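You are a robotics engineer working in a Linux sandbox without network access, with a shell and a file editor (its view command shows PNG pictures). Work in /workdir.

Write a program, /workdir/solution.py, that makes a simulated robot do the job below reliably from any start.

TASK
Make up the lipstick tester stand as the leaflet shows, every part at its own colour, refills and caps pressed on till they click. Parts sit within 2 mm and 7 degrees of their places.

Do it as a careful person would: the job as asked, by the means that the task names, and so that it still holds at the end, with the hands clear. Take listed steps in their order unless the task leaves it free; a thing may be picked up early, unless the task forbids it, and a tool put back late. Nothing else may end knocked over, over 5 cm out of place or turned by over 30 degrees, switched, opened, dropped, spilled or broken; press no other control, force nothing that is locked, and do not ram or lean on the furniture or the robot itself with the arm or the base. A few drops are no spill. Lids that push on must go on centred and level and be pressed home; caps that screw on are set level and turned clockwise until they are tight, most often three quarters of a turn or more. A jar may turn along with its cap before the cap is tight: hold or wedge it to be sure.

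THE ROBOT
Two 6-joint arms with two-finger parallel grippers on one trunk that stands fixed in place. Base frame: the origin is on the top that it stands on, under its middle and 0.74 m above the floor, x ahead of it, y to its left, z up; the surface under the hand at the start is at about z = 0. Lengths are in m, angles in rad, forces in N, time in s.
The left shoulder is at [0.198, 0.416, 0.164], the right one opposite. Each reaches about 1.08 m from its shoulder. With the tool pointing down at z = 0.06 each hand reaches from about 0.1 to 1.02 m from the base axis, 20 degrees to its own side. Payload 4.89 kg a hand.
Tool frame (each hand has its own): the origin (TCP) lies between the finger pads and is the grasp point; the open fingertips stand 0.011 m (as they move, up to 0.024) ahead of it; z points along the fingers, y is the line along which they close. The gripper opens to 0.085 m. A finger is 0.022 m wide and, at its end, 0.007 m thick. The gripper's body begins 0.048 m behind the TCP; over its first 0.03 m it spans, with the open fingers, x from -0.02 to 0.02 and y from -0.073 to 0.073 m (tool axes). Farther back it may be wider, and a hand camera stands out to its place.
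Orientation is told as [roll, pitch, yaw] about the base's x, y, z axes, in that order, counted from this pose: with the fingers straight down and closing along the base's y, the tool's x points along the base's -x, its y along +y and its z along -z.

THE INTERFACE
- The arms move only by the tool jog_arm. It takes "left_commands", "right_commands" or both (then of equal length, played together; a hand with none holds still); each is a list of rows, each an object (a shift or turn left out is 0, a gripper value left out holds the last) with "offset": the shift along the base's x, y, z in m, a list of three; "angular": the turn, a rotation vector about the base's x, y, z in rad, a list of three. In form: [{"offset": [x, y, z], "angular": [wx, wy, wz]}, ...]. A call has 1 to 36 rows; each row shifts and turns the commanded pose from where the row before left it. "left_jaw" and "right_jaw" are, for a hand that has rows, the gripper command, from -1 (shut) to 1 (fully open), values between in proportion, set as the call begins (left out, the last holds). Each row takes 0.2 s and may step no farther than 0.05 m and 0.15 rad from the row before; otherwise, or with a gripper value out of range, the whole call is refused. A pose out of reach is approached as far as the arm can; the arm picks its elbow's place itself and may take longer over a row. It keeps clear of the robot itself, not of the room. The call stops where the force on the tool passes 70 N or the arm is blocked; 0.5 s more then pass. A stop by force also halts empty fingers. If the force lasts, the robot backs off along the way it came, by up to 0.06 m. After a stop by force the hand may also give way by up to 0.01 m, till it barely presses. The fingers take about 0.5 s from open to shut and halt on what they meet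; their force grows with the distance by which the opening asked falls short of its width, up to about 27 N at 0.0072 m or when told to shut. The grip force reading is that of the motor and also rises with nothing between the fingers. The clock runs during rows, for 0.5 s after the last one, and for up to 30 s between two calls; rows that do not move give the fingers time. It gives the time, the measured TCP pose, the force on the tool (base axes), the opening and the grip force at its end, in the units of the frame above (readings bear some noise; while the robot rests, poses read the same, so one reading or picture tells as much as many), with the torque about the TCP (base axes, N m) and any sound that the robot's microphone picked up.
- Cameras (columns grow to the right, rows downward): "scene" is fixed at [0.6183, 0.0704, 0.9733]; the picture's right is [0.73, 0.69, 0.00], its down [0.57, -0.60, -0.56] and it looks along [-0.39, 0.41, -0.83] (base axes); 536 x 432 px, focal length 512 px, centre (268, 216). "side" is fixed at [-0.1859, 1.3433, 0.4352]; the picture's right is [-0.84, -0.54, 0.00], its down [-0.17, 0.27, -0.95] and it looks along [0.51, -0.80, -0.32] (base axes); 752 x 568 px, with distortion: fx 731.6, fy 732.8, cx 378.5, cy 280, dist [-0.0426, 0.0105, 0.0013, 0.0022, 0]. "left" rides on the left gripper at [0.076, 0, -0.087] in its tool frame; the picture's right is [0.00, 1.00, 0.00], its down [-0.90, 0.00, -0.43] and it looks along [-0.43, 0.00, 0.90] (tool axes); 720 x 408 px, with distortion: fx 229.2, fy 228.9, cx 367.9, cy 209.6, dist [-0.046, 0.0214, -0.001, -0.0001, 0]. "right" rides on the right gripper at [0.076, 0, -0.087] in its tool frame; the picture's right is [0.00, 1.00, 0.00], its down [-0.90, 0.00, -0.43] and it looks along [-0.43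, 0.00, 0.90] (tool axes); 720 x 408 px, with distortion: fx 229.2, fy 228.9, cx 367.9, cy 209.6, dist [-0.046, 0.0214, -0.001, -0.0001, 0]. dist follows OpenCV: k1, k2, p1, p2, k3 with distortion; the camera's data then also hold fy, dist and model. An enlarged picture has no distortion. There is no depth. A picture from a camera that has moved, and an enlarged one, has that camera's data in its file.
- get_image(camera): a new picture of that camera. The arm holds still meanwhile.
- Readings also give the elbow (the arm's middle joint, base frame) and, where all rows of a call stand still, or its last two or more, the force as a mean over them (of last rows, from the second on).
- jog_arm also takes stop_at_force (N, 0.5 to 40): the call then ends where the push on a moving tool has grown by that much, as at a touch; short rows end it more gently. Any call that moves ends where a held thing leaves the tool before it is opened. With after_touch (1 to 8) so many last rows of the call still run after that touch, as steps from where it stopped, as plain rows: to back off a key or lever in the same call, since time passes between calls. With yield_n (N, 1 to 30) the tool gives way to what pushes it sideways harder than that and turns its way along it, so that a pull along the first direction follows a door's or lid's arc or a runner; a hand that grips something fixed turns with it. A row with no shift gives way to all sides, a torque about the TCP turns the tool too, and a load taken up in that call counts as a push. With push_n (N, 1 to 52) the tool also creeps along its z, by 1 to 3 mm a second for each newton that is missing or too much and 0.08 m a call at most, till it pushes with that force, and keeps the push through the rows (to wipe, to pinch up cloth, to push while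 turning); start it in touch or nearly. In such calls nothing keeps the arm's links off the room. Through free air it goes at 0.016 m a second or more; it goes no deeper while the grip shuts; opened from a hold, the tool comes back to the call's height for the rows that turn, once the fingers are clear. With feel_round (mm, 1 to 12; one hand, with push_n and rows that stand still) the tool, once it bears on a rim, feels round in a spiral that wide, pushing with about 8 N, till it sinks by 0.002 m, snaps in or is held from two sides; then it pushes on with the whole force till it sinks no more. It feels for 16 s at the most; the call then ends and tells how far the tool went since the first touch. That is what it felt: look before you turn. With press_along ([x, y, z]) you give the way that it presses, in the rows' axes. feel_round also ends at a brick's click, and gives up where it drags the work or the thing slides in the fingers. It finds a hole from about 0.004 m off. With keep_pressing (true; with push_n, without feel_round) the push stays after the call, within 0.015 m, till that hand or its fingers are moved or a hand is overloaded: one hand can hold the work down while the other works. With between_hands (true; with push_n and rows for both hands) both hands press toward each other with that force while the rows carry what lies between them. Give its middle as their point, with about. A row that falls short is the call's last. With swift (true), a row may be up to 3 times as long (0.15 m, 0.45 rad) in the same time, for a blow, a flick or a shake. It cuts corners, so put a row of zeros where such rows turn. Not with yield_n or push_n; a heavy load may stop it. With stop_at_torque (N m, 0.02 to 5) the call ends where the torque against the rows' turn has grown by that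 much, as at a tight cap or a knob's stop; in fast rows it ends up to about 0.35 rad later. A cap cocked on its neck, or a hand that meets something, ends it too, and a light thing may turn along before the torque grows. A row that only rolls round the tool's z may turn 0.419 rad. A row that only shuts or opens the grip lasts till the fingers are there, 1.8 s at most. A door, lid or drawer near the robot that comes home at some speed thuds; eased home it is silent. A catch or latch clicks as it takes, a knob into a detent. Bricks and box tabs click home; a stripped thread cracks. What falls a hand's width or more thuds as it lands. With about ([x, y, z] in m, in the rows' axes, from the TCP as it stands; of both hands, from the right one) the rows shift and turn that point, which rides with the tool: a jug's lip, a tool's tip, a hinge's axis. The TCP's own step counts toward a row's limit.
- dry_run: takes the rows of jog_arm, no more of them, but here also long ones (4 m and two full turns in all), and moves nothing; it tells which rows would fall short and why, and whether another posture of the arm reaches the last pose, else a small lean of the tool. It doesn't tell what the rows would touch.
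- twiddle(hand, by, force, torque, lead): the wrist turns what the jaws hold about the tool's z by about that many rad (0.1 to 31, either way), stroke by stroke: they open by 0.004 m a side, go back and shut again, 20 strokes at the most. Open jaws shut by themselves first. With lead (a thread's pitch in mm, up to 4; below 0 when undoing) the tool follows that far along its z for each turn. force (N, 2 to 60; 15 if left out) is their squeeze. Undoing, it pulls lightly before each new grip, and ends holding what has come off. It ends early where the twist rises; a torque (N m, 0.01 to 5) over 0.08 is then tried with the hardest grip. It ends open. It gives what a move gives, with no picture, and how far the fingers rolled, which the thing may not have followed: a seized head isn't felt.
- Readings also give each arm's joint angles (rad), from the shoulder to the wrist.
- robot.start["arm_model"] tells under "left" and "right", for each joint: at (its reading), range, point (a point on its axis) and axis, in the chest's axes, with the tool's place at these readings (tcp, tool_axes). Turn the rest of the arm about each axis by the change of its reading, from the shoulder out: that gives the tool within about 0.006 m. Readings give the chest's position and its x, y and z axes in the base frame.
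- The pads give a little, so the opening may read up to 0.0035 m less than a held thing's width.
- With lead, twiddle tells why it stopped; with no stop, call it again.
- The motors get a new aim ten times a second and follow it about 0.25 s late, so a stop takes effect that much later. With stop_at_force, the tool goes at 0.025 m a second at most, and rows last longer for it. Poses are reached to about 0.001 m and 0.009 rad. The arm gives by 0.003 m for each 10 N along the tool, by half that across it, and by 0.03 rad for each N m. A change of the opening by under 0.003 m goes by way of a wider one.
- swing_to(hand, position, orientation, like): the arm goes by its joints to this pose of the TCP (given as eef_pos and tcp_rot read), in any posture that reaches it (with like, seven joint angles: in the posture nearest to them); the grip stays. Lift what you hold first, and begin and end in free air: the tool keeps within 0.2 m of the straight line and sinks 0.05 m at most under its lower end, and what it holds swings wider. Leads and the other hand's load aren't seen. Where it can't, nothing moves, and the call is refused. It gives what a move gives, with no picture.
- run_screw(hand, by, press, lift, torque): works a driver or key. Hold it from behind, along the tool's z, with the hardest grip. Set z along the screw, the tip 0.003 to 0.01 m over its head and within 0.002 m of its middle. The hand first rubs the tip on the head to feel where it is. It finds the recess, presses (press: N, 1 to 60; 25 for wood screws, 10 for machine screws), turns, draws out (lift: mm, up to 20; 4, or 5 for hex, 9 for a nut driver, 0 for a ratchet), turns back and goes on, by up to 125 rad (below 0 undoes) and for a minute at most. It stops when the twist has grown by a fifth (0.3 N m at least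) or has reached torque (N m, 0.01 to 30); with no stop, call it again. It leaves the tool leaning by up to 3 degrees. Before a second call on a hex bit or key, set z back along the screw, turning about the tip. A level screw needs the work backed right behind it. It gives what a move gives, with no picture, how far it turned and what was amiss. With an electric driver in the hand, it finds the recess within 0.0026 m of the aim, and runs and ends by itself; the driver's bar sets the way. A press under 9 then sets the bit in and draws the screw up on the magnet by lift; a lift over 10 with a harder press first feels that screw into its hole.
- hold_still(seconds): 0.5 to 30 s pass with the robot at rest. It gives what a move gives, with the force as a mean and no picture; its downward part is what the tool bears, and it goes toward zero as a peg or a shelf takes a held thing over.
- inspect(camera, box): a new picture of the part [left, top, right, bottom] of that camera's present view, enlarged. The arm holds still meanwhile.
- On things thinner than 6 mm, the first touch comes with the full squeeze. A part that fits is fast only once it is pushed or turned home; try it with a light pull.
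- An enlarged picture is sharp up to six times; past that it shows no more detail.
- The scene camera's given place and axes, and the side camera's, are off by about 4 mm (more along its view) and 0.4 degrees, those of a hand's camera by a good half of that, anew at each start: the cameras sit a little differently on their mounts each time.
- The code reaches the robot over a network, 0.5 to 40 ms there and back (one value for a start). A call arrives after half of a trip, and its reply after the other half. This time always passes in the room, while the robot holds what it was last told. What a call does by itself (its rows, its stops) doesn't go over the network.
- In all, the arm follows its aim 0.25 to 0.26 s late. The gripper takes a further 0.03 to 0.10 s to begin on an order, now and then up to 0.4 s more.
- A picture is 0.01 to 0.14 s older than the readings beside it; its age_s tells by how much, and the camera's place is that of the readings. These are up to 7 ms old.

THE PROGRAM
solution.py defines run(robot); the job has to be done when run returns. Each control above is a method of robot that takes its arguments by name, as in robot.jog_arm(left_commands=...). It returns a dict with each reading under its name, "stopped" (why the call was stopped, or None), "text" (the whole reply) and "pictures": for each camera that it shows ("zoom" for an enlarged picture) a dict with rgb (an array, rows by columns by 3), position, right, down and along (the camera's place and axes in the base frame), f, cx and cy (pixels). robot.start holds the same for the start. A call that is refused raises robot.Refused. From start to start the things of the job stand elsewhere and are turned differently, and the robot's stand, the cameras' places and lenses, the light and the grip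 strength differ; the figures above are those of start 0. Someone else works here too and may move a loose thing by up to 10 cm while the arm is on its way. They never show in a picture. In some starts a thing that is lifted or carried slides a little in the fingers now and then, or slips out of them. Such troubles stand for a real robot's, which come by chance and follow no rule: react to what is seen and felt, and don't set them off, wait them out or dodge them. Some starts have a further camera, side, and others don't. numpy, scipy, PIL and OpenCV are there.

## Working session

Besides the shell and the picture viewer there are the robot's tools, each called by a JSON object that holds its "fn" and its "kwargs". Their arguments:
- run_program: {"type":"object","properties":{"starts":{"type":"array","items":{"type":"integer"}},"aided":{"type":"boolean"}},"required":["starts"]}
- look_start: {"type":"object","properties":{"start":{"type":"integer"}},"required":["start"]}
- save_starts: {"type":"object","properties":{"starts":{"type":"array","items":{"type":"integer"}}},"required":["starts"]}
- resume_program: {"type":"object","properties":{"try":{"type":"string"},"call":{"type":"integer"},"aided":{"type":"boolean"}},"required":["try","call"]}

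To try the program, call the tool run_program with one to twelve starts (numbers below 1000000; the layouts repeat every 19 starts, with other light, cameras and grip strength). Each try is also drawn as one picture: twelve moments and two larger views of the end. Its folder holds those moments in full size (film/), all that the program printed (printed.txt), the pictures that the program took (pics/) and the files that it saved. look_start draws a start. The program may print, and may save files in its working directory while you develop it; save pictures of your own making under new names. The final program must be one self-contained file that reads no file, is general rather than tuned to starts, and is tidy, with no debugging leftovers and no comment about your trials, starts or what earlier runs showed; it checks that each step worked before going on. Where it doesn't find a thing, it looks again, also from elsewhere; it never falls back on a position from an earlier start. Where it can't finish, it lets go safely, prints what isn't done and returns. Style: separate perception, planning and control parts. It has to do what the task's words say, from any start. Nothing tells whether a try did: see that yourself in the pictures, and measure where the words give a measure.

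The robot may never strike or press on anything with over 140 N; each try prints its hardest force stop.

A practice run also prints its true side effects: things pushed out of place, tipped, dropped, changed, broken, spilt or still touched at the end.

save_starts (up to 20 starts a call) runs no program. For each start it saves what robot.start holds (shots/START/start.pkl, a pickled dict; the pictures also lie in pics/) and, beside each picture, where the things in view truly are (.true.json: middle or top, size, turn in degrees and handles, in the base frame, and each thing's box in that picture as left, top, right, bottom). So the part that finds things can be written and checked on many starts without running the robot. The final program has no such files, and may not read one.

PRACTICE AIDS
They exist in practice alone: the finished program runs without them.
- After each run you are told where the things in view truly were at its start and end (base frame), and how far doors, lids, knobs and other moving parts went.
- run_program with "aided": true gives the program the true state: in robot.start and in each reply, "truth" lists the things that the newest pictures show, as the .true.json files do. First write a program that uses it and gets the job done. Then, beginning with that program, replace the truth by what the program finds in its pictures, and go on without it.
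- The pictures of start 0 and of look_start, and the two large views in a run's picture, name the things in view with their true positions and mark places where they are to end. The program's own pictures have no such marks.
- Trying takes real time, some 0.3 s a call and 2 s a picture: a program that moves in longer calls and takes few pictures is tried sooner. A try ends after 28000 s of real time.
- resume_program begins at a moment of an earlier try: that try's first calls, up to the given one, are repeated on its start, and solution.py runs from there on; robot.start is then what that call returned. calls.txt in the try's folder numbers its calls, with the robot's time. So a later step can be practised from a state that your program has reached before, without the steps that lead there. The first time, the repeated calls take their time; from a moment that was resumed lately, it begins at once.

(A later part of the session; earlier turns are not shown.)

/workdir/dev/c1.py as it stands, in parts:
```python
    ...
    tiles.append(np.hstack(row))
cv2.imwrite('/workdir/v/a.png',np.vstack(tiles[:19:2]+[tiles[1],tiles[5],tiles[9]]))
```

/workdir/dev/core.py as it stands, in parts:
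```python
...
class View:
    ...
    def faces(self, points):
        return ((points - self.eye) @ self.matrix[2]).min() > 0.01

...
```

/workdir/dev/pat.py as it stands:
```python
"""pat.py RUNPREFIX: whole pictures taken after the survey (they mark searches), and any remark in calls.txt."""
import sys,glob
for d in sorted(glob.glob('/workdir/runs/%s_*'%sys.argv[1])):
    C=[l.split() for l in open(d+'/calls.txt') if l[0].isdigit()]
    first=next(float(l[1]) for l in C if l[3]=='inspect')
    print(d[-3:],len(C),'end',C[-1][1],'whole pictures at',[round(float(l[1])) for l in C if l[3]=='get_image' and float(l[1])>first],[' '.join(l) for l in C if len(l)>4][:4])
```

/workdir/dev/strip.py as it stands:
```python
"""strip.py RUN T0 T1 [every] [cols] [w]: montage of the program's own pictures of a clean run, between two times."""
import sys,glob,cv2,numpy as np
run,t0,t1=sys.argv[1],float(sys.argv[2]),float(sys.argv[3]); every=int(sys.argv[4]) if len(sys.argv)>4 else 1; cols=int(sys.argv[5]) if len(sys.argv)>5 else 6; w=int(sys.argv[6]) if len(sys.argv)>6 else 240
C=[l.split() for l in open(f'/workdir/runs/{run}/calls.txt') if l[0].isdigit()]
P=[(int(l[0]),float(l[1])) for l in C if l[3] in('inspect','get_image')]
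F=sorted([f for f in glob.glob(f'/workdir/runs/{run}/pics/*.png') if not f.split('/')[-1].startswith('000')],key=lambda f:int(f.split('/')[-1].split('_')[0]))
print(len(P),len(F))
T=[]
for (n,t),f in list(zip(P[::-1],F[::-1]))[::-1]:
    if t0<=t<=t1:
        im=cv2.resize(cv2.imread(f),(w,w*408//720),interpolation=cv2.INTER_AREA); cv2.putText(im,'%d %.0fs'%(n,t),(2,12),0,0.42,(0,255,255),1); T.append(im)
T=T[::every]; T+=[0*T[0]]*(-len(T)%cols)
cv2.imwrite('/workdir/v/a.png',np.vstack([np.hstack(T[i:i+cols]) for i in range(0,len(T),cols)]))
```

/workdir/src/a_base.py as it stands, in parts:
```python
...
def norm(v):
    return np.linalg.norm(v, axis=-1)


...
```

View /workdir/runs/042_start253/film.png

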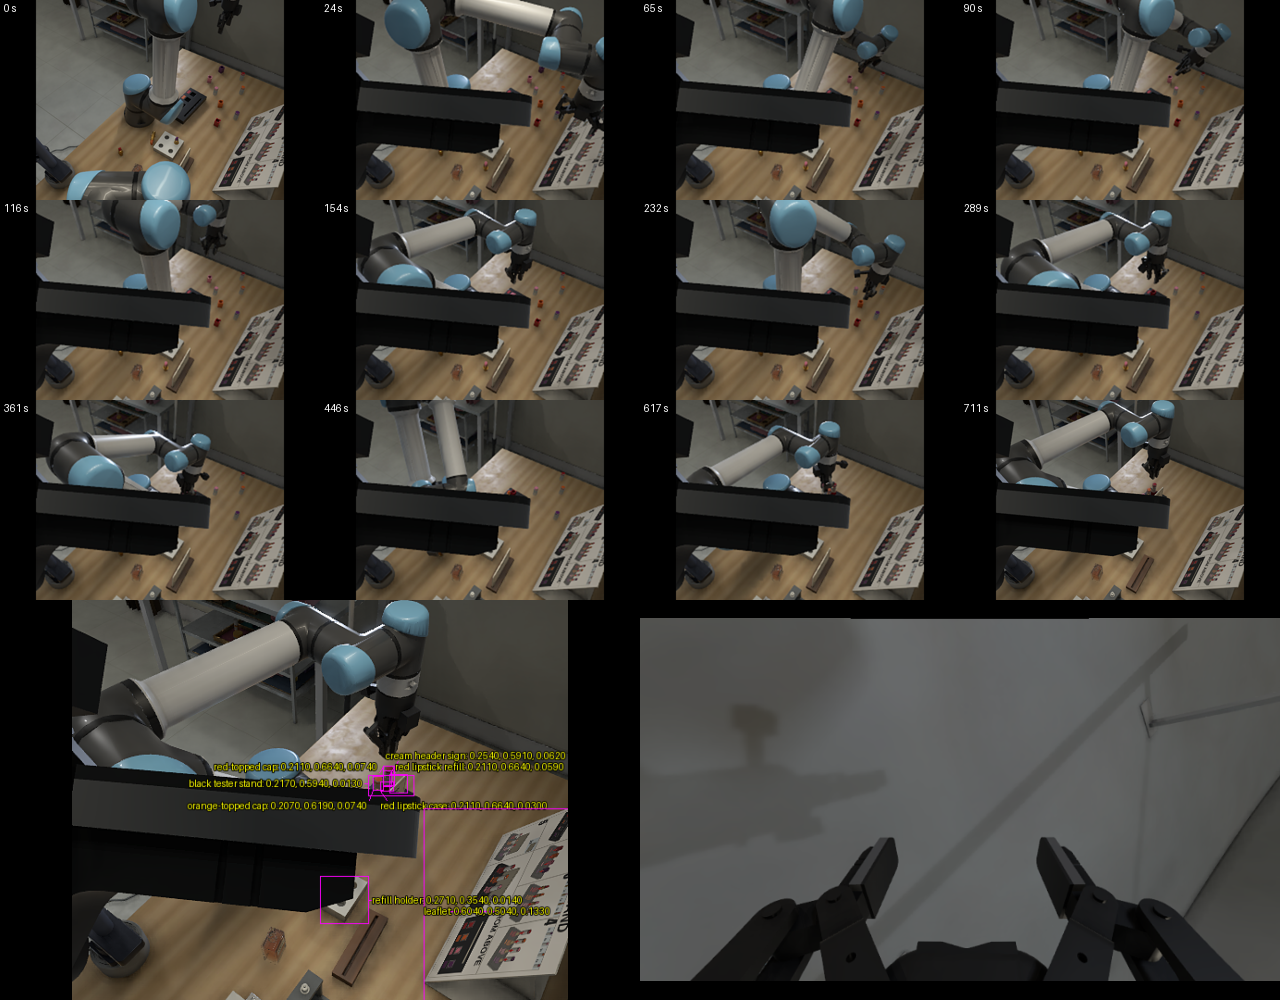

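{"fn": "run_program", "kwargs": {"starts": [257,258,259,260,261,262,263,264,265,266], "aided": false}}

```text
start 257: the program ran to its end; ended at 653 s after 369 calls; force stops 0; side effects: none; picture: runs/043_start257/film.png
truly, at the start (base frame, m): black tester stand middle [0.183, 0.663, 0.013], turned -57.0 degrees; red lipstick case middle [0.3, 0.822, 0.018], turned 141.0 degrees; orange lipstick case middle [0.477, 0.929, 0.018], turned -123.0 degrees; pink lipstick case middle [0.223, 0.847, 0.018], turned -56.0 degrees; purple lipstick case middle [0.185, 0.457, 0.018], turned 85.0 degrees; cream header sign middle [0.412, 0.288, 0.055], turned -87.0 degrees; red lipstick refill middle [0.257, 0.257, 0.039], turned -90.0 degrees; red-topped cap middle [0.397, 0.881, 0.024], turned -101.0 degrees; orange lipstick refill middle [0.181, 0.316, 0.009], turned 53.0 degrees; orange-topped cap middle [0.326, 0.876, 0.024], turned 56.0 degrees; pink lipstick refill middle [0.305, 0.257, 0.039], turned -90.0 degrees; pink-topped cap middle [0.359, 0.749, 0.024], turned 34.0 degrees; purple lipstick refill middle [0.312, 0.506, 0.031], turned 45.0 degrees; purple-topped cap middle [0.416, 0.607, 0.024], turned 9.0 degrees; spray pump middle [0.355, 0.13, 0.057], turned -90.0 degrees; pump holder middle [0.355, 0.13, 0.041], turned -90.0 degrees
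truly, at the end (base frame, m): black tester stand middle [0.183, 0.663, 0.013], turned -57.0 degrees; red lipstick case middle [0.135, 0.714, 0.03], turned -147.0 degrees; orange lipstick case middle [0.161, 0.676, 0.03], turned -57.0 degrees; pink lipstick case middle [0.186, 0.637, 0.03], turned -147.0 degrees; purple lipstick case middle [0.211, 0.599, 0.03], turned 123.0 degrees; cream header sign middle [0.214, 0.682, 0.062], turned -57.0 degrees; red lipstick refill middle [0.135, 0.714, 0.059], turned 107.0 degrees; red-topped cap middle [0.135, 0.714, 0.074], turned 8.0 degrees; orange lipstick refill middle [0.161, 0.676, 0.059], turned 30.0 degrees; orange-topped cap middle [0.161, 0.676, 0.074], turned 88.0 degrees; pink lipstick refill middle [0.186, 0.637, 0.059], turned -132.0 degrees; pink-topped cap middle [0.186, 0.637, 0.074], turned 51.0 degrees; purple lipstick refill middle [0.211, 0.599, 0.059], turned 153.0 degrees; purple-topped cap middle [0.211, 0.599, 0.074], turned -47.0 degrees; leaflet middle [0.576, 0.604, 0.133], turned -87.0 degrees
The tester stand is made up.

start 258: the program ran to its end; ended at 612 s after 353 calls; force stops 0; side effects: none; picture: runs/043_start258/film.png
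truly, at the start (base frame, m): black tester stand middle [0.254, 0.664, 0.013], turned 109.0 degrees; red lipstick case middle [0.393, 0.678, 0.018], turned -98.0 degrees; orange lipstick case middle [0.135, 0.574, 0.018], turned -136.0 degrees; pink lipstick case middle [0.449, 0.701, 0.018], turned 105.0 degrees; purple lipstick case middle [0.302, 0.492, 0.018], turned -44.0 degrees; cream header sign middle [0.462, 0.314, 0.055], turned -87.0 degrees; red lipstick refill middle [0.171, 0.239, 0.031], turned -154.0 degrees; red-topped cap middle [0.5, 0.873, 0.024], turned 125.0 degrees; orange lipstick refill middle [0.376, 0.52, 0.031], turned 57.0 degrees; orange-topped cap middle [0.328, 0.826, 0.024], turned -25.0 degrees; pink lipstick refill middle [0.301, 0.204, 0.031], turned 38.0 degrees; pink-topped cap middle [0.257, 0.856, 0.024], turned -74.0 degrees; purple lipstick refill middle [0.284, 0.344, 0.039], turned -90.0 degrees; purple-topped cap middle [0.373, 0.806, 0.024], turned -162.0 degrees; spray pump middle [0.355, 0.13, 0.057], turned -90.0 degrees; pump holder middle [0.355, 0.13, 0.041], turned -90.0 degrees
truly, at the end (base frame, m): black tester stand middle [0.255, 0.661, 0.013], turned 109.0 degrees; red lipstick case middle [0.288, 0.6, 0.03], turned -71.0 degrees; orange lipstick case middle [0.275, 0.643, 0.03], turned -71.0 degrees; pink lipstick case middle [0.26, 0.687, 0.03], turned -161.0 degrees; purple lipstick case middle [0.245, 0.73, 0.03], turned -71.0 degrees; cream header sign middle [0.222, 0.649, 0.062], turned -71.0 degrees; red lipstick refill middle [0.288, 0.6, 0.059], turned 180.0 degrees; red-topped cap middle [0.288, 0.6, 0.074], turned 144.0 degrees; orange lipstick refill middle [0.275, 0.643, 0.059],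 turned 92.0 degrees; orange-topped cap middle [0.275, 0.643, 0.074], turned -35.0 degrees; pink lipstick refill middle [0.26, 0.687, 0.059], turned 57.0 degrees; pink-topped cap middle [0.26, 0.687, 0.074], turned 4.0 degrees; purple lipstick refill middle [0.245, 0.73, 0.059], turned 108.0 degrees; purple-topped cap middle [0.245, 0.73, 0.074], turned -97.0 degrees; leaflet middle [0.617, 0.617, 0.133], turned -90.0 degrees; refill holder middle [0.261, 0.32, 0.014], turned -90.0 degrees
The tester stand is made up.

start 259: the program ran to its end; ended at 597 s after 349 calls; force stops 0; side effects: none; picture: runs/043_start259/film.png
truly, at the start (base frame, m): black tester stand middle [0.269, 0.546, 0.013], turned -108.0 degrees; red lipstick case middle [0.171, 0.704, 0.018], turned -12.0 degrees; orange lipstick case middle [0.397, 0.802, 0.018], turned -30.0 degrees; pink lipstick case middle [0.304, 0.871, 0.018], turned -71.0 degrees; purple lipstick case middle [0.106, 0.638, 0.018], turned -9.0 degrees; cream header sign middle [0.383, 0.293, 0.055], turned -80.0 degrees; red-topped cap middle [0.418, 0.921, 0.024], turned 105.0 degrees; orange lipstick refill middle [0.134, 0.317, 0.031], turned -135.0 degrees; orange-topped cap middle [0.273, 0.825, 0.024], turned -6.0 degrees; pink-topped cap middle [0.387, 0.855, 0.024], turned -129.0 degrees; purple lipstick refill middle [0.335, 0.345, 0.018], turned -13.0 degrees; purple-topped cap middle [0.366, 0.722, 0.024], turned -10.0 degrees; spray pump middle [0.355, 0.13, 0.057], turned -90.0 degrees; pump holder middle [0.355, 0.13, 0.041], turned -90.0 degrees; neroli flask middle [0.245, 0.175, 0.041], turned -76.0 degrees; leaflet middle [0.639, 0.025, 0.133], turned -90.0 degrees
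truly, at the end (base frame, m): black tester stand middle [0.269, 0.546, 0.013], turned -108.0 degrees; red lipstick case middle [0.279, 0.615, 0.03], turned -18.0 degrees; orange lipstick case middle [0.265, 0.572, 0.03], turned -18.0 degrees; pink lipstick case middle [0.25, 0.528, 0.03], turned -18.0 degrees; purple lipstick case middle [0.236, 0.485, 0.03], turned -108.0 degrees; cream header sign middle [0.303, 0.535, 0.062], turned -108.0 degrees; red lipstick refill middle [0.279, 0.615, 0.059], turned 45.0 degrees; red-topped cap middle [0.279, 0.615, 0.074], turned 129.0 degrees; orange lipstick refill middle [0.265, 0.572, 0.059], turned -24.0 degrees; orange-topped cap middle [0.265, 0.572, 0.074], turned 174.0 degrees; pink lipstick refill middle [0.25, 0.528, 0.059], turned -63.0 degrees; pink-topped cap middle [0.25, 0.528, 0.074], turned -132.0 degrees; purple lipstick refill middle [0.236, 0.485, 0.059], turned 165.0 degrees; purple-topped cap middle [0.236, 0.485, 0.074], turned 121.0 degrees; refill holder middle [0.252, 0.322, 0.014], turned -85.0 degrees; leaflet middle [0.597, 0.507, 0.133], turned -90.0 degrees
The tester stand is made up.

start 260: the program ran to its end; ended at 607 s after 354 calls; force stops 0; side effects: none; picture: runs/043_start260/film.png
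truly, at the start (base frame, m): black tester stand middle [0.242, 0.665, 0.013], turned -90.0 degrees; red lipstick case middle [0.359, 0.595, 0.018], turned 31.0 degrees; orange lipstick case middle [0.143, 0.746, 0.018], turned 101.0 degrees; pink lipstick case middle [0.527, 0.881, 0.018], turned 11.0 degrees; purple lipstick case middle [0.426, 0.664, 0.018], turned -140.0 degrees; cream header sign middle [0.392, 0.301, 0.055], turned -89.0 degrees; red lipstick refill middle [0.334, 0.241, 0.031], turned 151.0 degrees; red-topped cap middle [0.205, 0.886, 0.024], turned 115.0 degrees; orange lipstick refill middle [0.217, 0.44, 0.031], turned 69.0 degrees; orange-topped cap middle [0.397, 0.827, 0.024], turned 140.0 degrees; pink-topped cap middle [0.345, 0.737, 0.024], turned -87.0 degrees; purple lipstick refill middle [0.192, 0.299, 0.039], turned -122.0 degrees; purple-topped cap middle [0.352, 0.864, 0.024], turned -69.0 degrees; leaflet middle [0.639, 0.025, 0.133], turned -90.0 degrees; spray pump middle [0.355, 0.13, 0.057], turned -90.0 degrees; pump holder middle [0.355, 0.13, 0.041], turned -90.0 degrees
truly, at the end (base frame, m): black tester stand middle [0.242, 0.664, 0.013], turned -90.0 degrees; red lipstick case middle [0.23, 0.734, 0.03], turned 90.0 degrees; orange lipstick case middle [0.23, 0.688, 0.03], turned 180.0 degrees; pink lipstick case middle [0.23, 0.642, 0.03], turned -90.0 degrees; purple lipstick case middle [0.229, 0.596, 0.03], turned 90.0 degrees; cream header sign middle [0.278, 0.664, 0.062], turned -90.0 degrees; red lipstick refill middle [0.23, 0.734, 0.059], turned -149.0 degrees; red-topped cap middle [0.23, 0.734, 0.074], turned 115.0 degrees; orange lipstick refill middle [0.23, 0.688, 0.059], turned 129.0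 degrees; orange-topped cap middle [0.23, 0.688, 0.074], turned 7.0 degrees; pink lipstick refill middle [0.23, 0.642, 0.059], turned 12.0 degrees; pink-topped cap middle [0.23, 0.642, 0.074], turned -147.0 degrees; purple lipstick refill middle [0.229, 0.596, 0.059], turned -138.0 degrees; purple-topped cap middle [0.229, 0.596, 0.074], turned -100.0 degrees; leaflet middle [0.576, 0.491, 0.133], turned -90.0 degrees; refill holder middle [0.158, 0.292, 0.014], turned -123.0 degrees
The tester stand is made up.

start 261: the program ran to its end; ended at 639 s after 377 calls; force stops 0; side effects: none; picture: runs/043_start261/film.png
truly, at the start (base frame, m): black tester stand middle [0.291, 0.635, 0.013], turned -100.0 degrees; red lipstick case middle [0.506, 0.904, 0.018], turned 122.0 degrees; orange lipstick case middle [0.262, 0.492, 0.018], turned 99.0 degrees; pink lipstick case middle [0.18, 0.627, 0.018], turned -75.0 degrees; purple lipstick case middle [0.392, 0.57, 0.018], turned 47.0 degrees; cream header sign middle [0.375, 0.385, 0.055], turned -103.0 degrees; red lipstick refill middle [0.1, 0.298, 0.031], turned -107.0 degrees; red-topped cap middle [0.356, 0.929, 0.024], turned -132.0 degrees; orange lipstick refill middle [0.177, 0.405, 0.031], turned 82.0 degrees; orange-topped cap middle [0.216, 0.815, 0.024], turned -111.0 degrees; pink lipstick refill middle [0.238, 0.235, 0.031], turned 78.0 degrees; pink-topped cap middle [0.312, 0.813, 0.024], turned -115.0 degrees; purple lipstick refill middle [0.221, 0.441, 0.031], turned -78.0 degrees; purple-topped cap middle [0.401, 0.758, 0.024], turned -2.0 degrees; spray pump middle [0.355, 0.13, 0.057], turned -90.0 degrees; pump holder middle [0.355, 0.13, 0.041], turned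 -90.0 degrees
truly, at the end (base frame, m): black tester stand middle [0.291, 0.635, 0.013], turned -100.0 degrees; red lipstick case middle [0.292, 0.706, 0.03], turned 170.0 degrees; orange lipstick case middle [0.284, 0.66, 0.03], turned 170.0 degrees; pink lipstick case middle [0.276, 0.615, 0.03], turned -100.0 degrees; purple lipstick case middle [0.268, 0.57, 0.03], turned -10.0 degrees; cream header sign middle [0.327, 0.629, 0.062], turned -100.0 degrees; red lipstick refill middle [0.292, 0.706, 0.059], turned 48.0 degrees; red-topped cap middle [0.292, 0.706, 0.074], turned -127.0 degrees; orange lipstick refill middle [0.284, 0.66, 0.059], turned 178.0 degrees; orange-topped cap middle [0.284, 0.66, 0.074], turned 134.0 degrees; pink lipstick refill middle [0.276, 0.615, 0.059], turned 113.0 degrees; pink-topped cap middle [0.276, 0.615, 0.074], turned -80.0 degrees; purple lipstick refill middle [0.268, 0.57, 0.059], turned -72.0 degrees; purple-topped cap middle [0.268, 0.57, 0.074], turned 64.0 degrees; leaflet middle [0.586, 0.523, 0.133], turned -74.0 degrees; slotted sign holder middle [0.375, 0.385, 0.009], turned -103.0 degrees
The tester stand is made up.

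start 262: the program ran to its end; ended at 624 s after 361 calls; force stops 0; side effects: none; picture: runs/043_start262/film.png
truly, at the start (base frame, m): black tester stand middle [0.143, 0.691, 0.013], turned 124.0 degrees; red lipstick case middle [0.308, 0.688, 0.018], turned 147.0 degrees; orange lipstick case middle [0.121, 0.883, 0.018], turned -39.0 degrees; pink lipstick case middle [0.297, 0.884, 0.018], turned 23.0 degrees; purple lipstick case middle [0.481, 0.83, 0.018], turned -31.0 degrees; cream header sign middle [0.406, 0.317, 0.055], turned -91.0 degrees; red-topped cap middle [0.327, 0.784, 0.024], turned 177.0 degrees; orange lipstick refill middle [0.256, 0.42, 0.031], turned -104.0 degrees; orange-topped cap middle [0.219, 0.878, 0.024], turned 46.0 degrees; pink lipstick refill middle [0.265, 0.329, 0.031], turned 0.0 degrees; pink-topped cap middle [0.361, 0.687, 0.024], turned -87.0 degrees; purple lipstick refill middle [0.361, 0.433, 0.031], turned -59.0 degrees; purple-topped cap middle [0.41, 0.777, 0.024], turned 11.0 degrees; supply carton middle [0.655, -0.405, 0.055], turned -96.0 degrees; supply carton middle [0.465, -0.485, 0.045], turned -86.0 degrees; leaflet middle [0.639, 0.025, 0.133], turned -90.0 degrees
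truly, at the end (base frame, m): black tester stand middle [0.143, 0.691, 0.013], turned 124.0 degrees; red lipstick case middle [0.192, 0.641, 0.03], turned 124.0 degrees; orange lipstick case middle [0.166, 0.678, 0.03], turned -56.0 degrees; pink lipstick case middle [0.14, 0.717, 0.03], turned -56.0 degrees; purple lipstick case middle [0.114, 0.754, 0.03], turned 34.0 degrees; cream header sign middle [0.113, 0.671, 0.062], turned -56.0 degrees; red lipstick refill middle [0.192, 0.641, 0.059], turned -41.0 degrees; red-topped cap middle [0.192, 0.641, 0.074], turned 178.0 degrees; orange lipstick refill middle [0.166, 0.678, 0.059], turned 80.0 degrees; orange-topped cap middle [0.166, 0.678, 0.074], turned 95.0 degrees; pink lipstick refill middle [0.14, 0.717, 0.059], turned 108.0 degrees; pink-topped cap middle [0.14, 0.717, 0.074], turned -23.0 degrees; purple lipstick refill middle [0.114, 0.754, 0.059], turned -25.0 degrees; purple-topped cap middle [0.114, 0.754, 0.074], turned -151.0 degrees; refill holder middle [0.172, 0.302, 0.014], turned -76.0 degrees; leaflet middle [0.555, 0.522, 0.133], turned -87.0 degrees
The tester stand is made up.

start 263: the program ran to its end; ended at 581 s after 345 calls; force stops 0; side effects: none; picture: runs/043_start263/film.png
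truly, at the start (base frame, m): black tester stand middle [0.302, 0.65, 0.013], turned -13.0 degrees; red lipstick case middle [0.138, 0.604, 0.018], turned -92.0 degrees; orange lipstick case middle [0.243, 0.806, 0.018], turned -29.0 degrees; pink lipstick case middle [0.043, 0.763, 0.018], turned -166.0 degrees; purple lipstick case middle [0.136, 0.821, 0.018], turned -148.0 degrees; cream header sign middle [0.471, 0.31, 0.055], turned -110.0 degrees; red-topped cap middle [0.343, 0.844, 0.024], turned -104.0 degrees; orange lipstick refill middle [0.173, 0.316, 0.031], turned 26.0 degrees; orange-topped cap middle [0.425, 0.759, 0.024], turned -106.0 degrees; pink lipstick refill middle [0.282, 0.229, 0.031], turned 109.0 degrees; pink-topped cap middle [0.342, 0.757, 0.024], turned 80.0 degrees; purple lipstick refill middle [0.321, 0.362, 0.039], turned -26.0 degrees; purple-topped cap middle [0.448, 0.608, 0.024], turned 20.0 degrees; spray pump middle [0.355, 0.13, 0.057], turned -90.0 degrees; pump holder middle [0.355, 0.13, 0.041], turned -90.0 degrees; neroli flask middle [0.245, 0.175, 0.041], turned -76.0 degrees
truly, at the end (base frame, m): black tester stand middle [0.303, 0.65, 0.013], turned -13.0 degrees; red lipstick case middle [0.233, 0.654, 0.03], turned -103.0 degrees; orange lipstick case middle [0.278, 0.643, 0.03], turned 76.0 degrees; pink lipstick case middle [0.322, 0.633, 0.03], turned 167.0 degrees; purple lipstick case middle [0.366, 0.622, 0.03], turned 167.0 degrees; cream header sign middle [0.311, 0.684, 0.062], turned -13.0 degrees; red lipstick refill middle [0.233, 0.654, 0.059], turned 106.0 degrees; red-topped cap middle [0.233, 0.654, 0.074], turned -27.0 degrees; orange lipstick refill middle [0.278, 0.643, 0.059],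 turned 25.0 degrees; orange-topped cap middle [0.278, 0.643, 0.074], turned -16.0 degrees; pink lipstick refill middle [0.322, 0.633, 0.059], turned 51.0 degrees; pink-topped cap middle [0.322, 0.633, 0.074], turned -69.0 degrees; purple lipstick refill middle [0.366, 0.622, 0.059], turned -24.0 degrees; purple-topped cap middle [0.366, 0.622, 0.074], turned 4.0 degrees; leaflet middle [0.633, 0.64, 0.133], turned -89.0 degrees; refill holder middle [0.262, 0.361, 0.014], turned -93.0 degrees
The tester stand is made up.

start 264: the program ran to its end; ended at 792 s after 440 calls; force stops 0; side effects: none; picture: runs/043_start264/film.png
truly, at the start (base frame, m): black tester stand middle [0.25, 0.615, 0.013], turned -86.0 degrees; red lipstick case middle [0.526, 0.85, 0.018], turned 145.0 degrees; orange lipstick case middle [0.438, 0.566, 0.018], turned 111.0 degrees; pink lipstick case middle [0.216, 0.759, 0.018], turned -146.0 degrees; purple lipstick case middle [0.409, 0.731, 0.018], turned 31.0 degrees; cream header sign middle [0.431, 0.219, 0.055], turned -97.0 degrees; red lipstick refill middle [0.161, 0.309, 0.031], turned 71.0 degrees; red-topped cap middle [0.415, 0.792, 0.024], turned -157.0 degrees; orange lipstick refill middle [0.187, 0.409, 0.031], turned -148.0 degrees; orange-topped cap middle [0.319, 0.752, 0.024], turned 89.0 degrees; pink lipstick refill middle [0.294, 0.203, 0.039], turned -83.0 degrees; pink-topped cap middle [0.374, 0.68, 0.024], turned 2.0 degrees; purple lipstick refill middle [0.33, 0.429, 0.031], turned -33.0 degrees; purple-topped cap middle [0.375, 0.635, 0.024], turned 159.0 degrees; spray pump middle [0.355, 0.08, 0.057], turned -90.0 degrees; pump holder middle [0.355, 0.08, 0.041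], turned -90.0 degrees
truly, at the end (base frame, m): black tester stand middle [0.25, 0.615, 0.013], turned -86.0 degrees; red lipstick case middle [0.233, 0.683, 0.03], turned -86.0 degrees; orange lipstick case middle [0.236, 0.636, 0.03], turned -86.0 degrees; pink lipstick case middle [0.239, 0.59, 0.03], turned -176.0 degrees; purple lipstick case middle [0.242, 0.545, 0.03], turned -86.0 degrees; cream header sign middle [0.286, 0.616, 0.062], turned -87.0 degrees; red lipstick refill middle [0.233, 0.683, 0.059], turned -42.0 degrees; red-topped cap middle [0.233, 0.683, 0.074], turned -95.0 degrees; orange lipstick refill middle [0.236, 0.636, 0.059], turned -53.0 degrees; orange-topped cap middle [0.236, 0.636, 0.074], turned 28.0 degrees; pink lipstick refill middle [0.239, 0.59, 0.059], turned -18.0 degrees; pink-topped cap middle [0.239, 0.59, 0.074], turned -10.0 degrees; purple lipstick refill middle [0.242, 0.545, 0.059], turned -30.0 degrees; purple-topped cap middle [0.242, 0.545, 0.074], turned 178.0 degrees; leaflet middle [0.63, 0.572, 0.133], turned -90.0 degrees; refill holder middle [0.267, 0.224, 0.014], turned -83.0 degrees
The tester stand is made up.

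start 265: the program ran to its end; ended at 631 s after 372 calls; force stops 0; side effects: none; picture: runs/043_start265/film.png
truly, at the start (base frame, m): black tester stand middle [0.259, 0.584, 0.013], turned 6.0 degrees; red lipstick case middle [0.156, 0.799, 0.018], turned 45.0 degrees; orange lipstick case middle [0.205, 0.693, 0.018], turned -4.0 degrees; pink lipstick case middle [0.325, 0.876, 0.018], turned 86.0 degrees; purple lipstick case middle [0.435, 0.704, 0.018], turned 178.0 degrees; cream header sign middle [0.394, 0.33, 0.055], turned -97.0 degrees; red lipstick refill middle [0.288, 0.242, 0.031], turned 180.0 degrees; red-topped cap middle [0.314, 0.708, 0.024], turned -129.0 degrees; orange lipstick refill middle [0.041, 0.553, 0.009], turned -132.0 degrees; orange-topped cap middle [0.397, 0.864, 0.024], turned -151.0 degrees; pink lipstick refill middle [0.306, 0.361, 0.039], turned -75.0 degrees; pink-topped cap middle [0.261, 0.793, 0.024], turned 4.0 degrees; purple lipstick refill middle [0.293, 0.408, 0.039], turned -75.0 degrees; purple-topped cap middle [0.358, 0.805, 0.024], turned 98.0 degrees; spray pump middle [0.355, 0.13, 0.057], turned -90.0 degrees; pump holder middle [0.355, 0.13, 0.041], turned -90.0 degrees
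truly, at the end (base frame, m): black tester stand middle [0.259, 0.584, 0.013], turned 6.0 degrees; red lipstick case middle [0.193, 0.564, 0.03], turned -84.0 degrees; orange lipstick case middle [0.238, 0.569, 0.03], turned 6.0 degrees; pink lipstick case middle [0.284, 0.575, 0.03], turned 96.0 degrees; purple lipstick case middle [0.329, 0.58, 0.03], turned -174.0 degrees; cream header sign middle [0.255, 0.619, 0.062], turned 6.0 degrees; red lipstick refill middle [0.193, 0.564, 0.059], turned 142.0 degrees; red-topped cap middle [0.193, 0.564, 0.074], turned 72.0 degrees; orange lipstick refill middle [0.238, 0.569, 0.059], turned -131.0 degrees; orange-topped cap middle [0.238, 0.569, 0.074], turned -173.0 degrees; pink lipstick refill middle [0.284, 0.575, 0.059], turned -39.0 degrees; pink-topped cap middle [0.284, 0.575, 0.074], turned -78.0 degrees; purple lipstick refill middle [0.329, 0.58, 0.059], turned -39.0 degrees; purple-topped cap middle [0.329, 0.58, 0.074], turned 105.0 degrees; refill holder middle [0.276, 0.378, 0.014], turned -75.0 degrees; slotted sign holder middle [0.394, 0.33, 0.009], turned -97.0 degrees
The tester stand is made up.

start 266: the program ran to its end; ended at 720 s after 406 calls; force stops 0; side effects: none; picture: runs/043_start266/film.png
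truly, at the start (base frame, m): black tester stand middle [0.293, 0.58, 0.013], turned -105.0 degrees; red lipstick case middle [0.135, 0.521, 0.018], turned 45.0 degrees; orange lipstick case middle [0.313, 0.858, 0.018], turned 140.0 degrees; pink lipstick case middle [0.297, 0.797, 0.018], turned -73.0 degrees; purple lipstick case middle [0.44, 0.567, 0.018], turned -23.0 degrees; cream header sign middle [0.434, 0.323, 0.055], turned -88.0 degrees; red lipstick refill middle [0.107, 0.288, 0.031], turned -58.0 degrees; red-topped cap middle [0.427, 0.835, 0.024], turned 105.0 degrees; orange lipstick refill middle [0.051, 0.268, 0.009], turned -17.0 degrees; orange-topped cap middle [0.47, 0.665, 0.024], turned 40.0 degrees; pink lipstick refill middle [0.368, 0.187, 0.031], turned 2.0 degrees; pink-topped cap middle [0.371, 0.779, 0.024], turned 117.0 degrees; purple lipstick refill middle [0.368, 0.258, 0.031], turned -164.0 degrees; purple-topped cap middle [0.306, 0.736, 0.024], turned 80.0 degrees; spray pump middle [0.355, 0.08, 0.057], turned -90.0 degrees; pump holder middle [0.355, 0.08, 0.041], turned -90.0 degrees
truly, at the end (base frame, m): black tester stand middle [0.293, 0.58, 0.013], turned -105.0 degrees; red lipstick case middle [0.299, 0.649, 0.03], turned 75.0 degrees; orange lipstick case middle [0.287, 0.605, 0.03], turned -104.0 degrees; pink lipstick case middle [0.277, 0.561, 0.03], turned -104.0 degrees; purple lipstick case middle [0.264, 0.517, 0.03], turned -14.0 degrees; cream header sign middle [0.328, 0.571, 0.062], turned -105.0 degrees; red lipstick refill middle [0.299, 0.649, 0.059], turned 92.0 degrees; red-topped cap middle [0.299, 0.649, 0.074], turned -180.0 degrees; orange lipstick refill middle [0.287, 0.605, 0.059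], turned -101.0 degrees; orange-topped cap middle [0.287, 0.605, 0.074], turned -67.0 degrees; pink lipstick refill middle [0.277, 0.561, 0.059], turned 17.0 degrees; pink-topped cap middle [0.277, 0.561, 0.074], turned 162.0 degrees; purple lipstick refill middle [0.264, 0.517, 0.059], turned -76.0 degrees; purple-topped cap middle [0.264, 0.517, 0.074], turned -147.0 degrees; leaflet middle [0.62, 0.546, 0.133], turned -93.0 degrees; slotted sign holder middle [0.434, 0.323, 0.009], turned -88.0 degrees
The tester stand is made up.
```

```bash
cd /workdir && cat > dev/chk043.py <<'E'
import numpy as np
D={257:[(183,663,-57),(135,714,-147),(161,676,-57),(186,637,-147),(211,599,123),(214,682,-57)],
258:[(255,661,109),(288,600,-71),(275,643,-71),(260,687,-161),(245,730,-71),(222,649,-71)],
259:[(269,546,-108),(279,615,-18),(265,572,-18),(250,528,-18),(236,485,-108),(303,535,-108)],
260:[(242,664,-90),(230,734,90),(230,688,180),(230,642,-90),(229,596,90),(278,664,-90)],
261:[(291,635,-100),(292,706,170),(284,660,170),(276,615,-100),(268,570,-10),(327,629,-100)],
262:[(143,691,124),(192,641,124),(166,678,-56),(140,717,-56),(114,754,34),(113,671,-56)],
263:[(303,650,-13),(233,654,-103),(278,643,76),(322,633,167),(366,622,167),(311,684,-13)],
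264:[(250,615,-86),(233,683,-86),(236,636,-86),(239,590,-176),(242,545,-86),(286,616,-87)],
265:[(259,584,6),(193,564,-84),(238,569,6),(284,575,96),(329,580,-174),(255,619,6)],
266:[(293,580,-105),(299,649,75),(287,605,-104),(277,561,-104),(264,517,-14),(328,571,-105)]}
seats=np.array([(-69,-12),(-23,-12),(23,-12),(69,-12),(0,36)])
for k,v in D.items():
    v=np.array(v,float); a=np.radians(v[0,2]); R=np.array([[np.cos(a),-np.sin(a)],[np.sin(a),np.cos(a)]])
    print(k,'mm',np.round(np.linalg.norm((v[1:,:2]-v[0,:2])@R-seats,axis=1),1),'deg',abs((v[1:,2]-v[0,2]+45)%90-45))
E
python3 dev/chk043.py; python3 dev/pat.py 043 | cut -c1-260
```

```text
257 mm [0.5 0.6 0.6 0.6 1. ] deg [0. 0. 0. 0. 0.]
258 mm [0.9 1.2 1.2 1.1 1.1] deg [0. 0. 0. 0. 0.]
259 mm [0.3 0.5 0.5 1.  0.3] deg [0. 0. 0. 0. 0.]
260 mm [1.  1.  1.  1.4 0. ] deg [0. 0. 0. 0. 0.]
261 mm [1.3 0.9 1.  1.2 0.6] deg [0. 0. 0. 0. 0.]
262 mm [0.7 0.7 0.2 1.  0.2] deg [0. 0. 0. 0. 0.]
263 mm [0.2 0.5 0.7 1.7 1.1] deg [0. 1. 0. 0. 0.]
264 mm [0.2 1.2 1.4 0.9 1.5] deg [0. 0. 0. 0. 1.]
265 mm [1.6 0.9 1.  0.7 0.8] deg [0. 0. 0. 0. 0.]
266 mm [0.8 0.5 1.5 0.7 0.4] deg [0. 1. 1. 1. 0.]
257 369 end 653.1 whole pictures at [335, 594, 653] []
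258 353 end 611.6 whole pictures at [555, 612] []
259 349 end 597.4 whole pictures at [234, 542, 597] []
260 354 end 606.6 whole pictures at [238, 546, 561, 607] []
261 377 end 638.6 whole pictures at [557, 639] []
262 361 end 624.4 whole pictures at [132, 135, 140, 143, 568, 624] []
263 345 end 580.8 whole pictures at [522, 581] []
264 440 end 792.0 whole pictures at [163, 170, 175, 181, 392, 397, 404, 406, 437, 443, 446, 451, 475, 600, 602, 609, 611, 652, 734, 792] []
265 372 end 631.5 whole pictures at [281, 549, 632] []
266 406 end 720.3 whole pictures at [329, 511, 515, 523, 525, 584, 665, 720] []
```

```bash
cd /workdir && cat > dev/around.py <<'E'
"""around.py OUT RUN:T ...: one row per search: two pictures before it, its first, and three after it."""
import sys,glob,cv2,numpy as np
rows=[]; w=300
for a in sys.argv[2:]:
    run,t0=a.split(':'); t0=float(t0)
    C=[l.split() for l in open(f'/workdir/runs/{run}/calls.txt') if l[0].isdigit()]
    P=[(int(l[0]),float(l[1])) for l in C if l[3] in('inspect','get_image')]
    F=sorted([f for f in glob.glob(f'/workdir/runs/{run}/pics/*.png') if not f.split('/')[-1].startswith('000')],key=lambda f:int(f.split('/')[-1].split('_')[0]))
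    Z=list(zip(P[::-1],F[::-1]))[::-1]; i=min(range(len(Z)),key=lambda k:abs(Z[k][0][1]-t0)); print(run,len(P),len(F)); T=[]
    for k in (i-2,i-1,i,i+4,i+5):
        (n,t),f=Z[k]; im=cv2.resize(cv2.imread(f),(w,w*408//720),interpolation=cv2.INTER_AREA); cv2.putText(im,'%s #%d %.0fs'%(run[-3:],n,t),(2,12),0,0.42,(0,255,255),1); T.append(im)
    rows.append(np.hstack(T))
cv2.imwrite('/workdir/v/'+sys.argv[1],np.vstack(rows))
E
python3 dev/around.py s043.png 043_start262:132 043_start264:163 043_start264:392 043_start264:437 043_start264:600 043_start266:511
```

```text
043_start262 107 107
043_start264 135 135
043_start264 135 135
043_start264 135 135
043_start264 135 135
043_start266 125 125
```

View /workdir/v/s043.png

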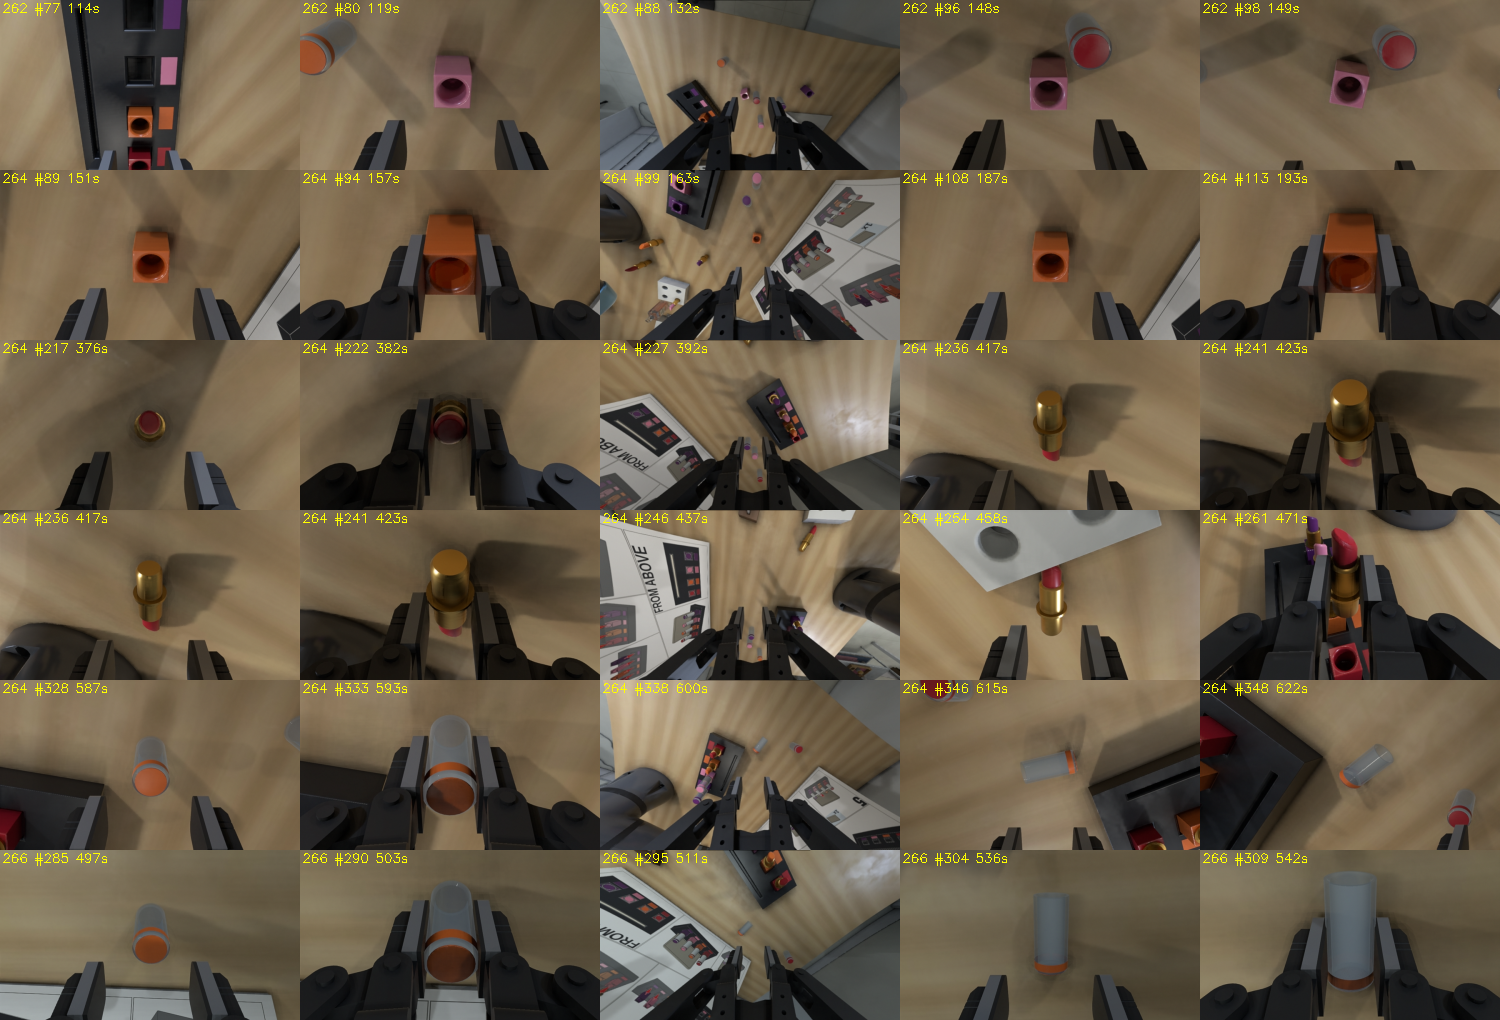

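```bash
cd /workdir && python3 dev/strip.py 043_start260 545 607 1 8 190 && cp v/a.png v/b1.png && python3 dev/strip.py 043_start261 556 639 1 8 190 && cp v/a.png v/b2.png && python3 dev/strip.py 043_start265 548 632 1 8 190 && cp v/a.png v/b3.png && python3 -c "
import cv2,numpy as np
I=[cv2.imread('v/b%d.png'%k) for k in (1,2,3)]; bar=np.full((6,I[0].shape[1],3),255,np.uint8)
cv2.imwrite('v/signs043.png',np.vstack([I[0],bar,I[1],bar,I[2]]))"; cmp solution.py runs/043_start266/solution.py && echo "solution.py is the file that was tried"
```

```text
105 105
114 114
111 111
solution.py is the file that was tried
```

View /workdir/v/signs043.png

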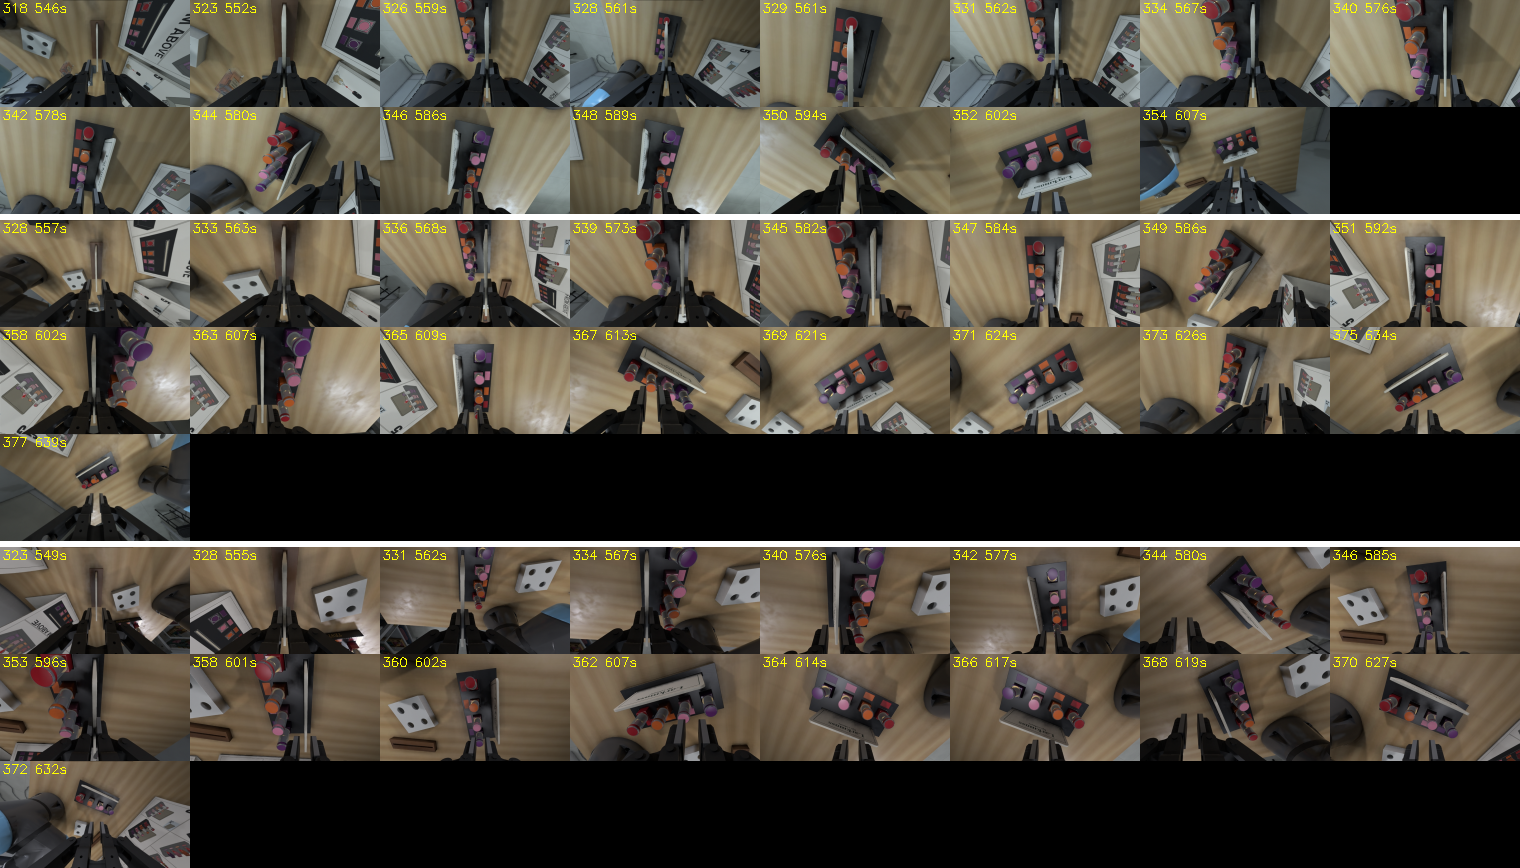

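```bash
cd /workdir && python3 - <<'E'
import glob,cv2,numpy as np
rows=[]
for run in ('043_start258','043_start262','043_start263'):
    F=sorted([f for f in glob.glob(f'runs/{run}/pics/*.png')],key=lambda f:int(f.split('/')[-1].split('_')[0]))
    rows.append(np.hstack([cv2.resize(cv2.imread(F[k]),(400,227),interpolation=cv2.INTER_AREA) for k in (-6,-4,-3,-2)]))
cv2.imwrite('v/faces.png',np.vstack(rows))
E
```

```text
(no output)
```

View /workdir/v/faces.png

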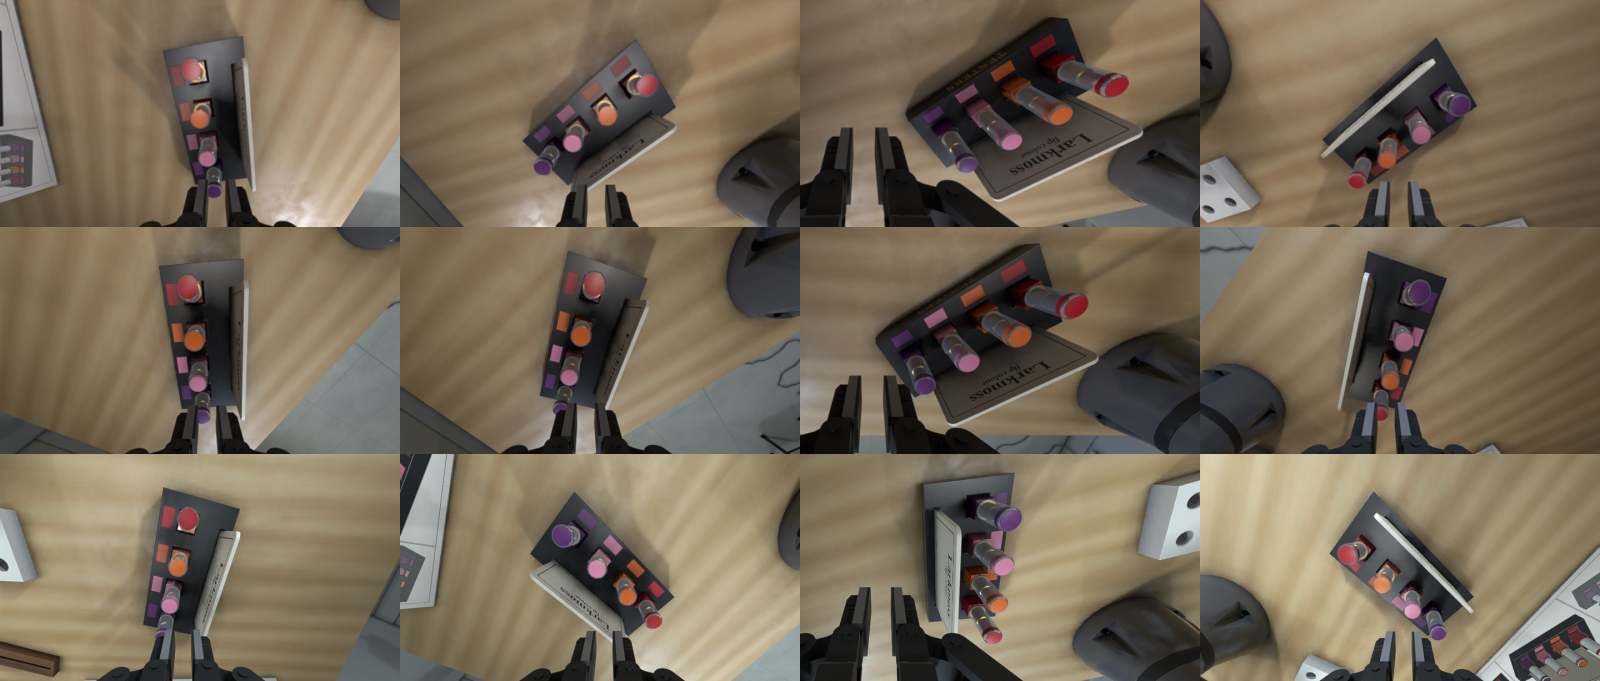

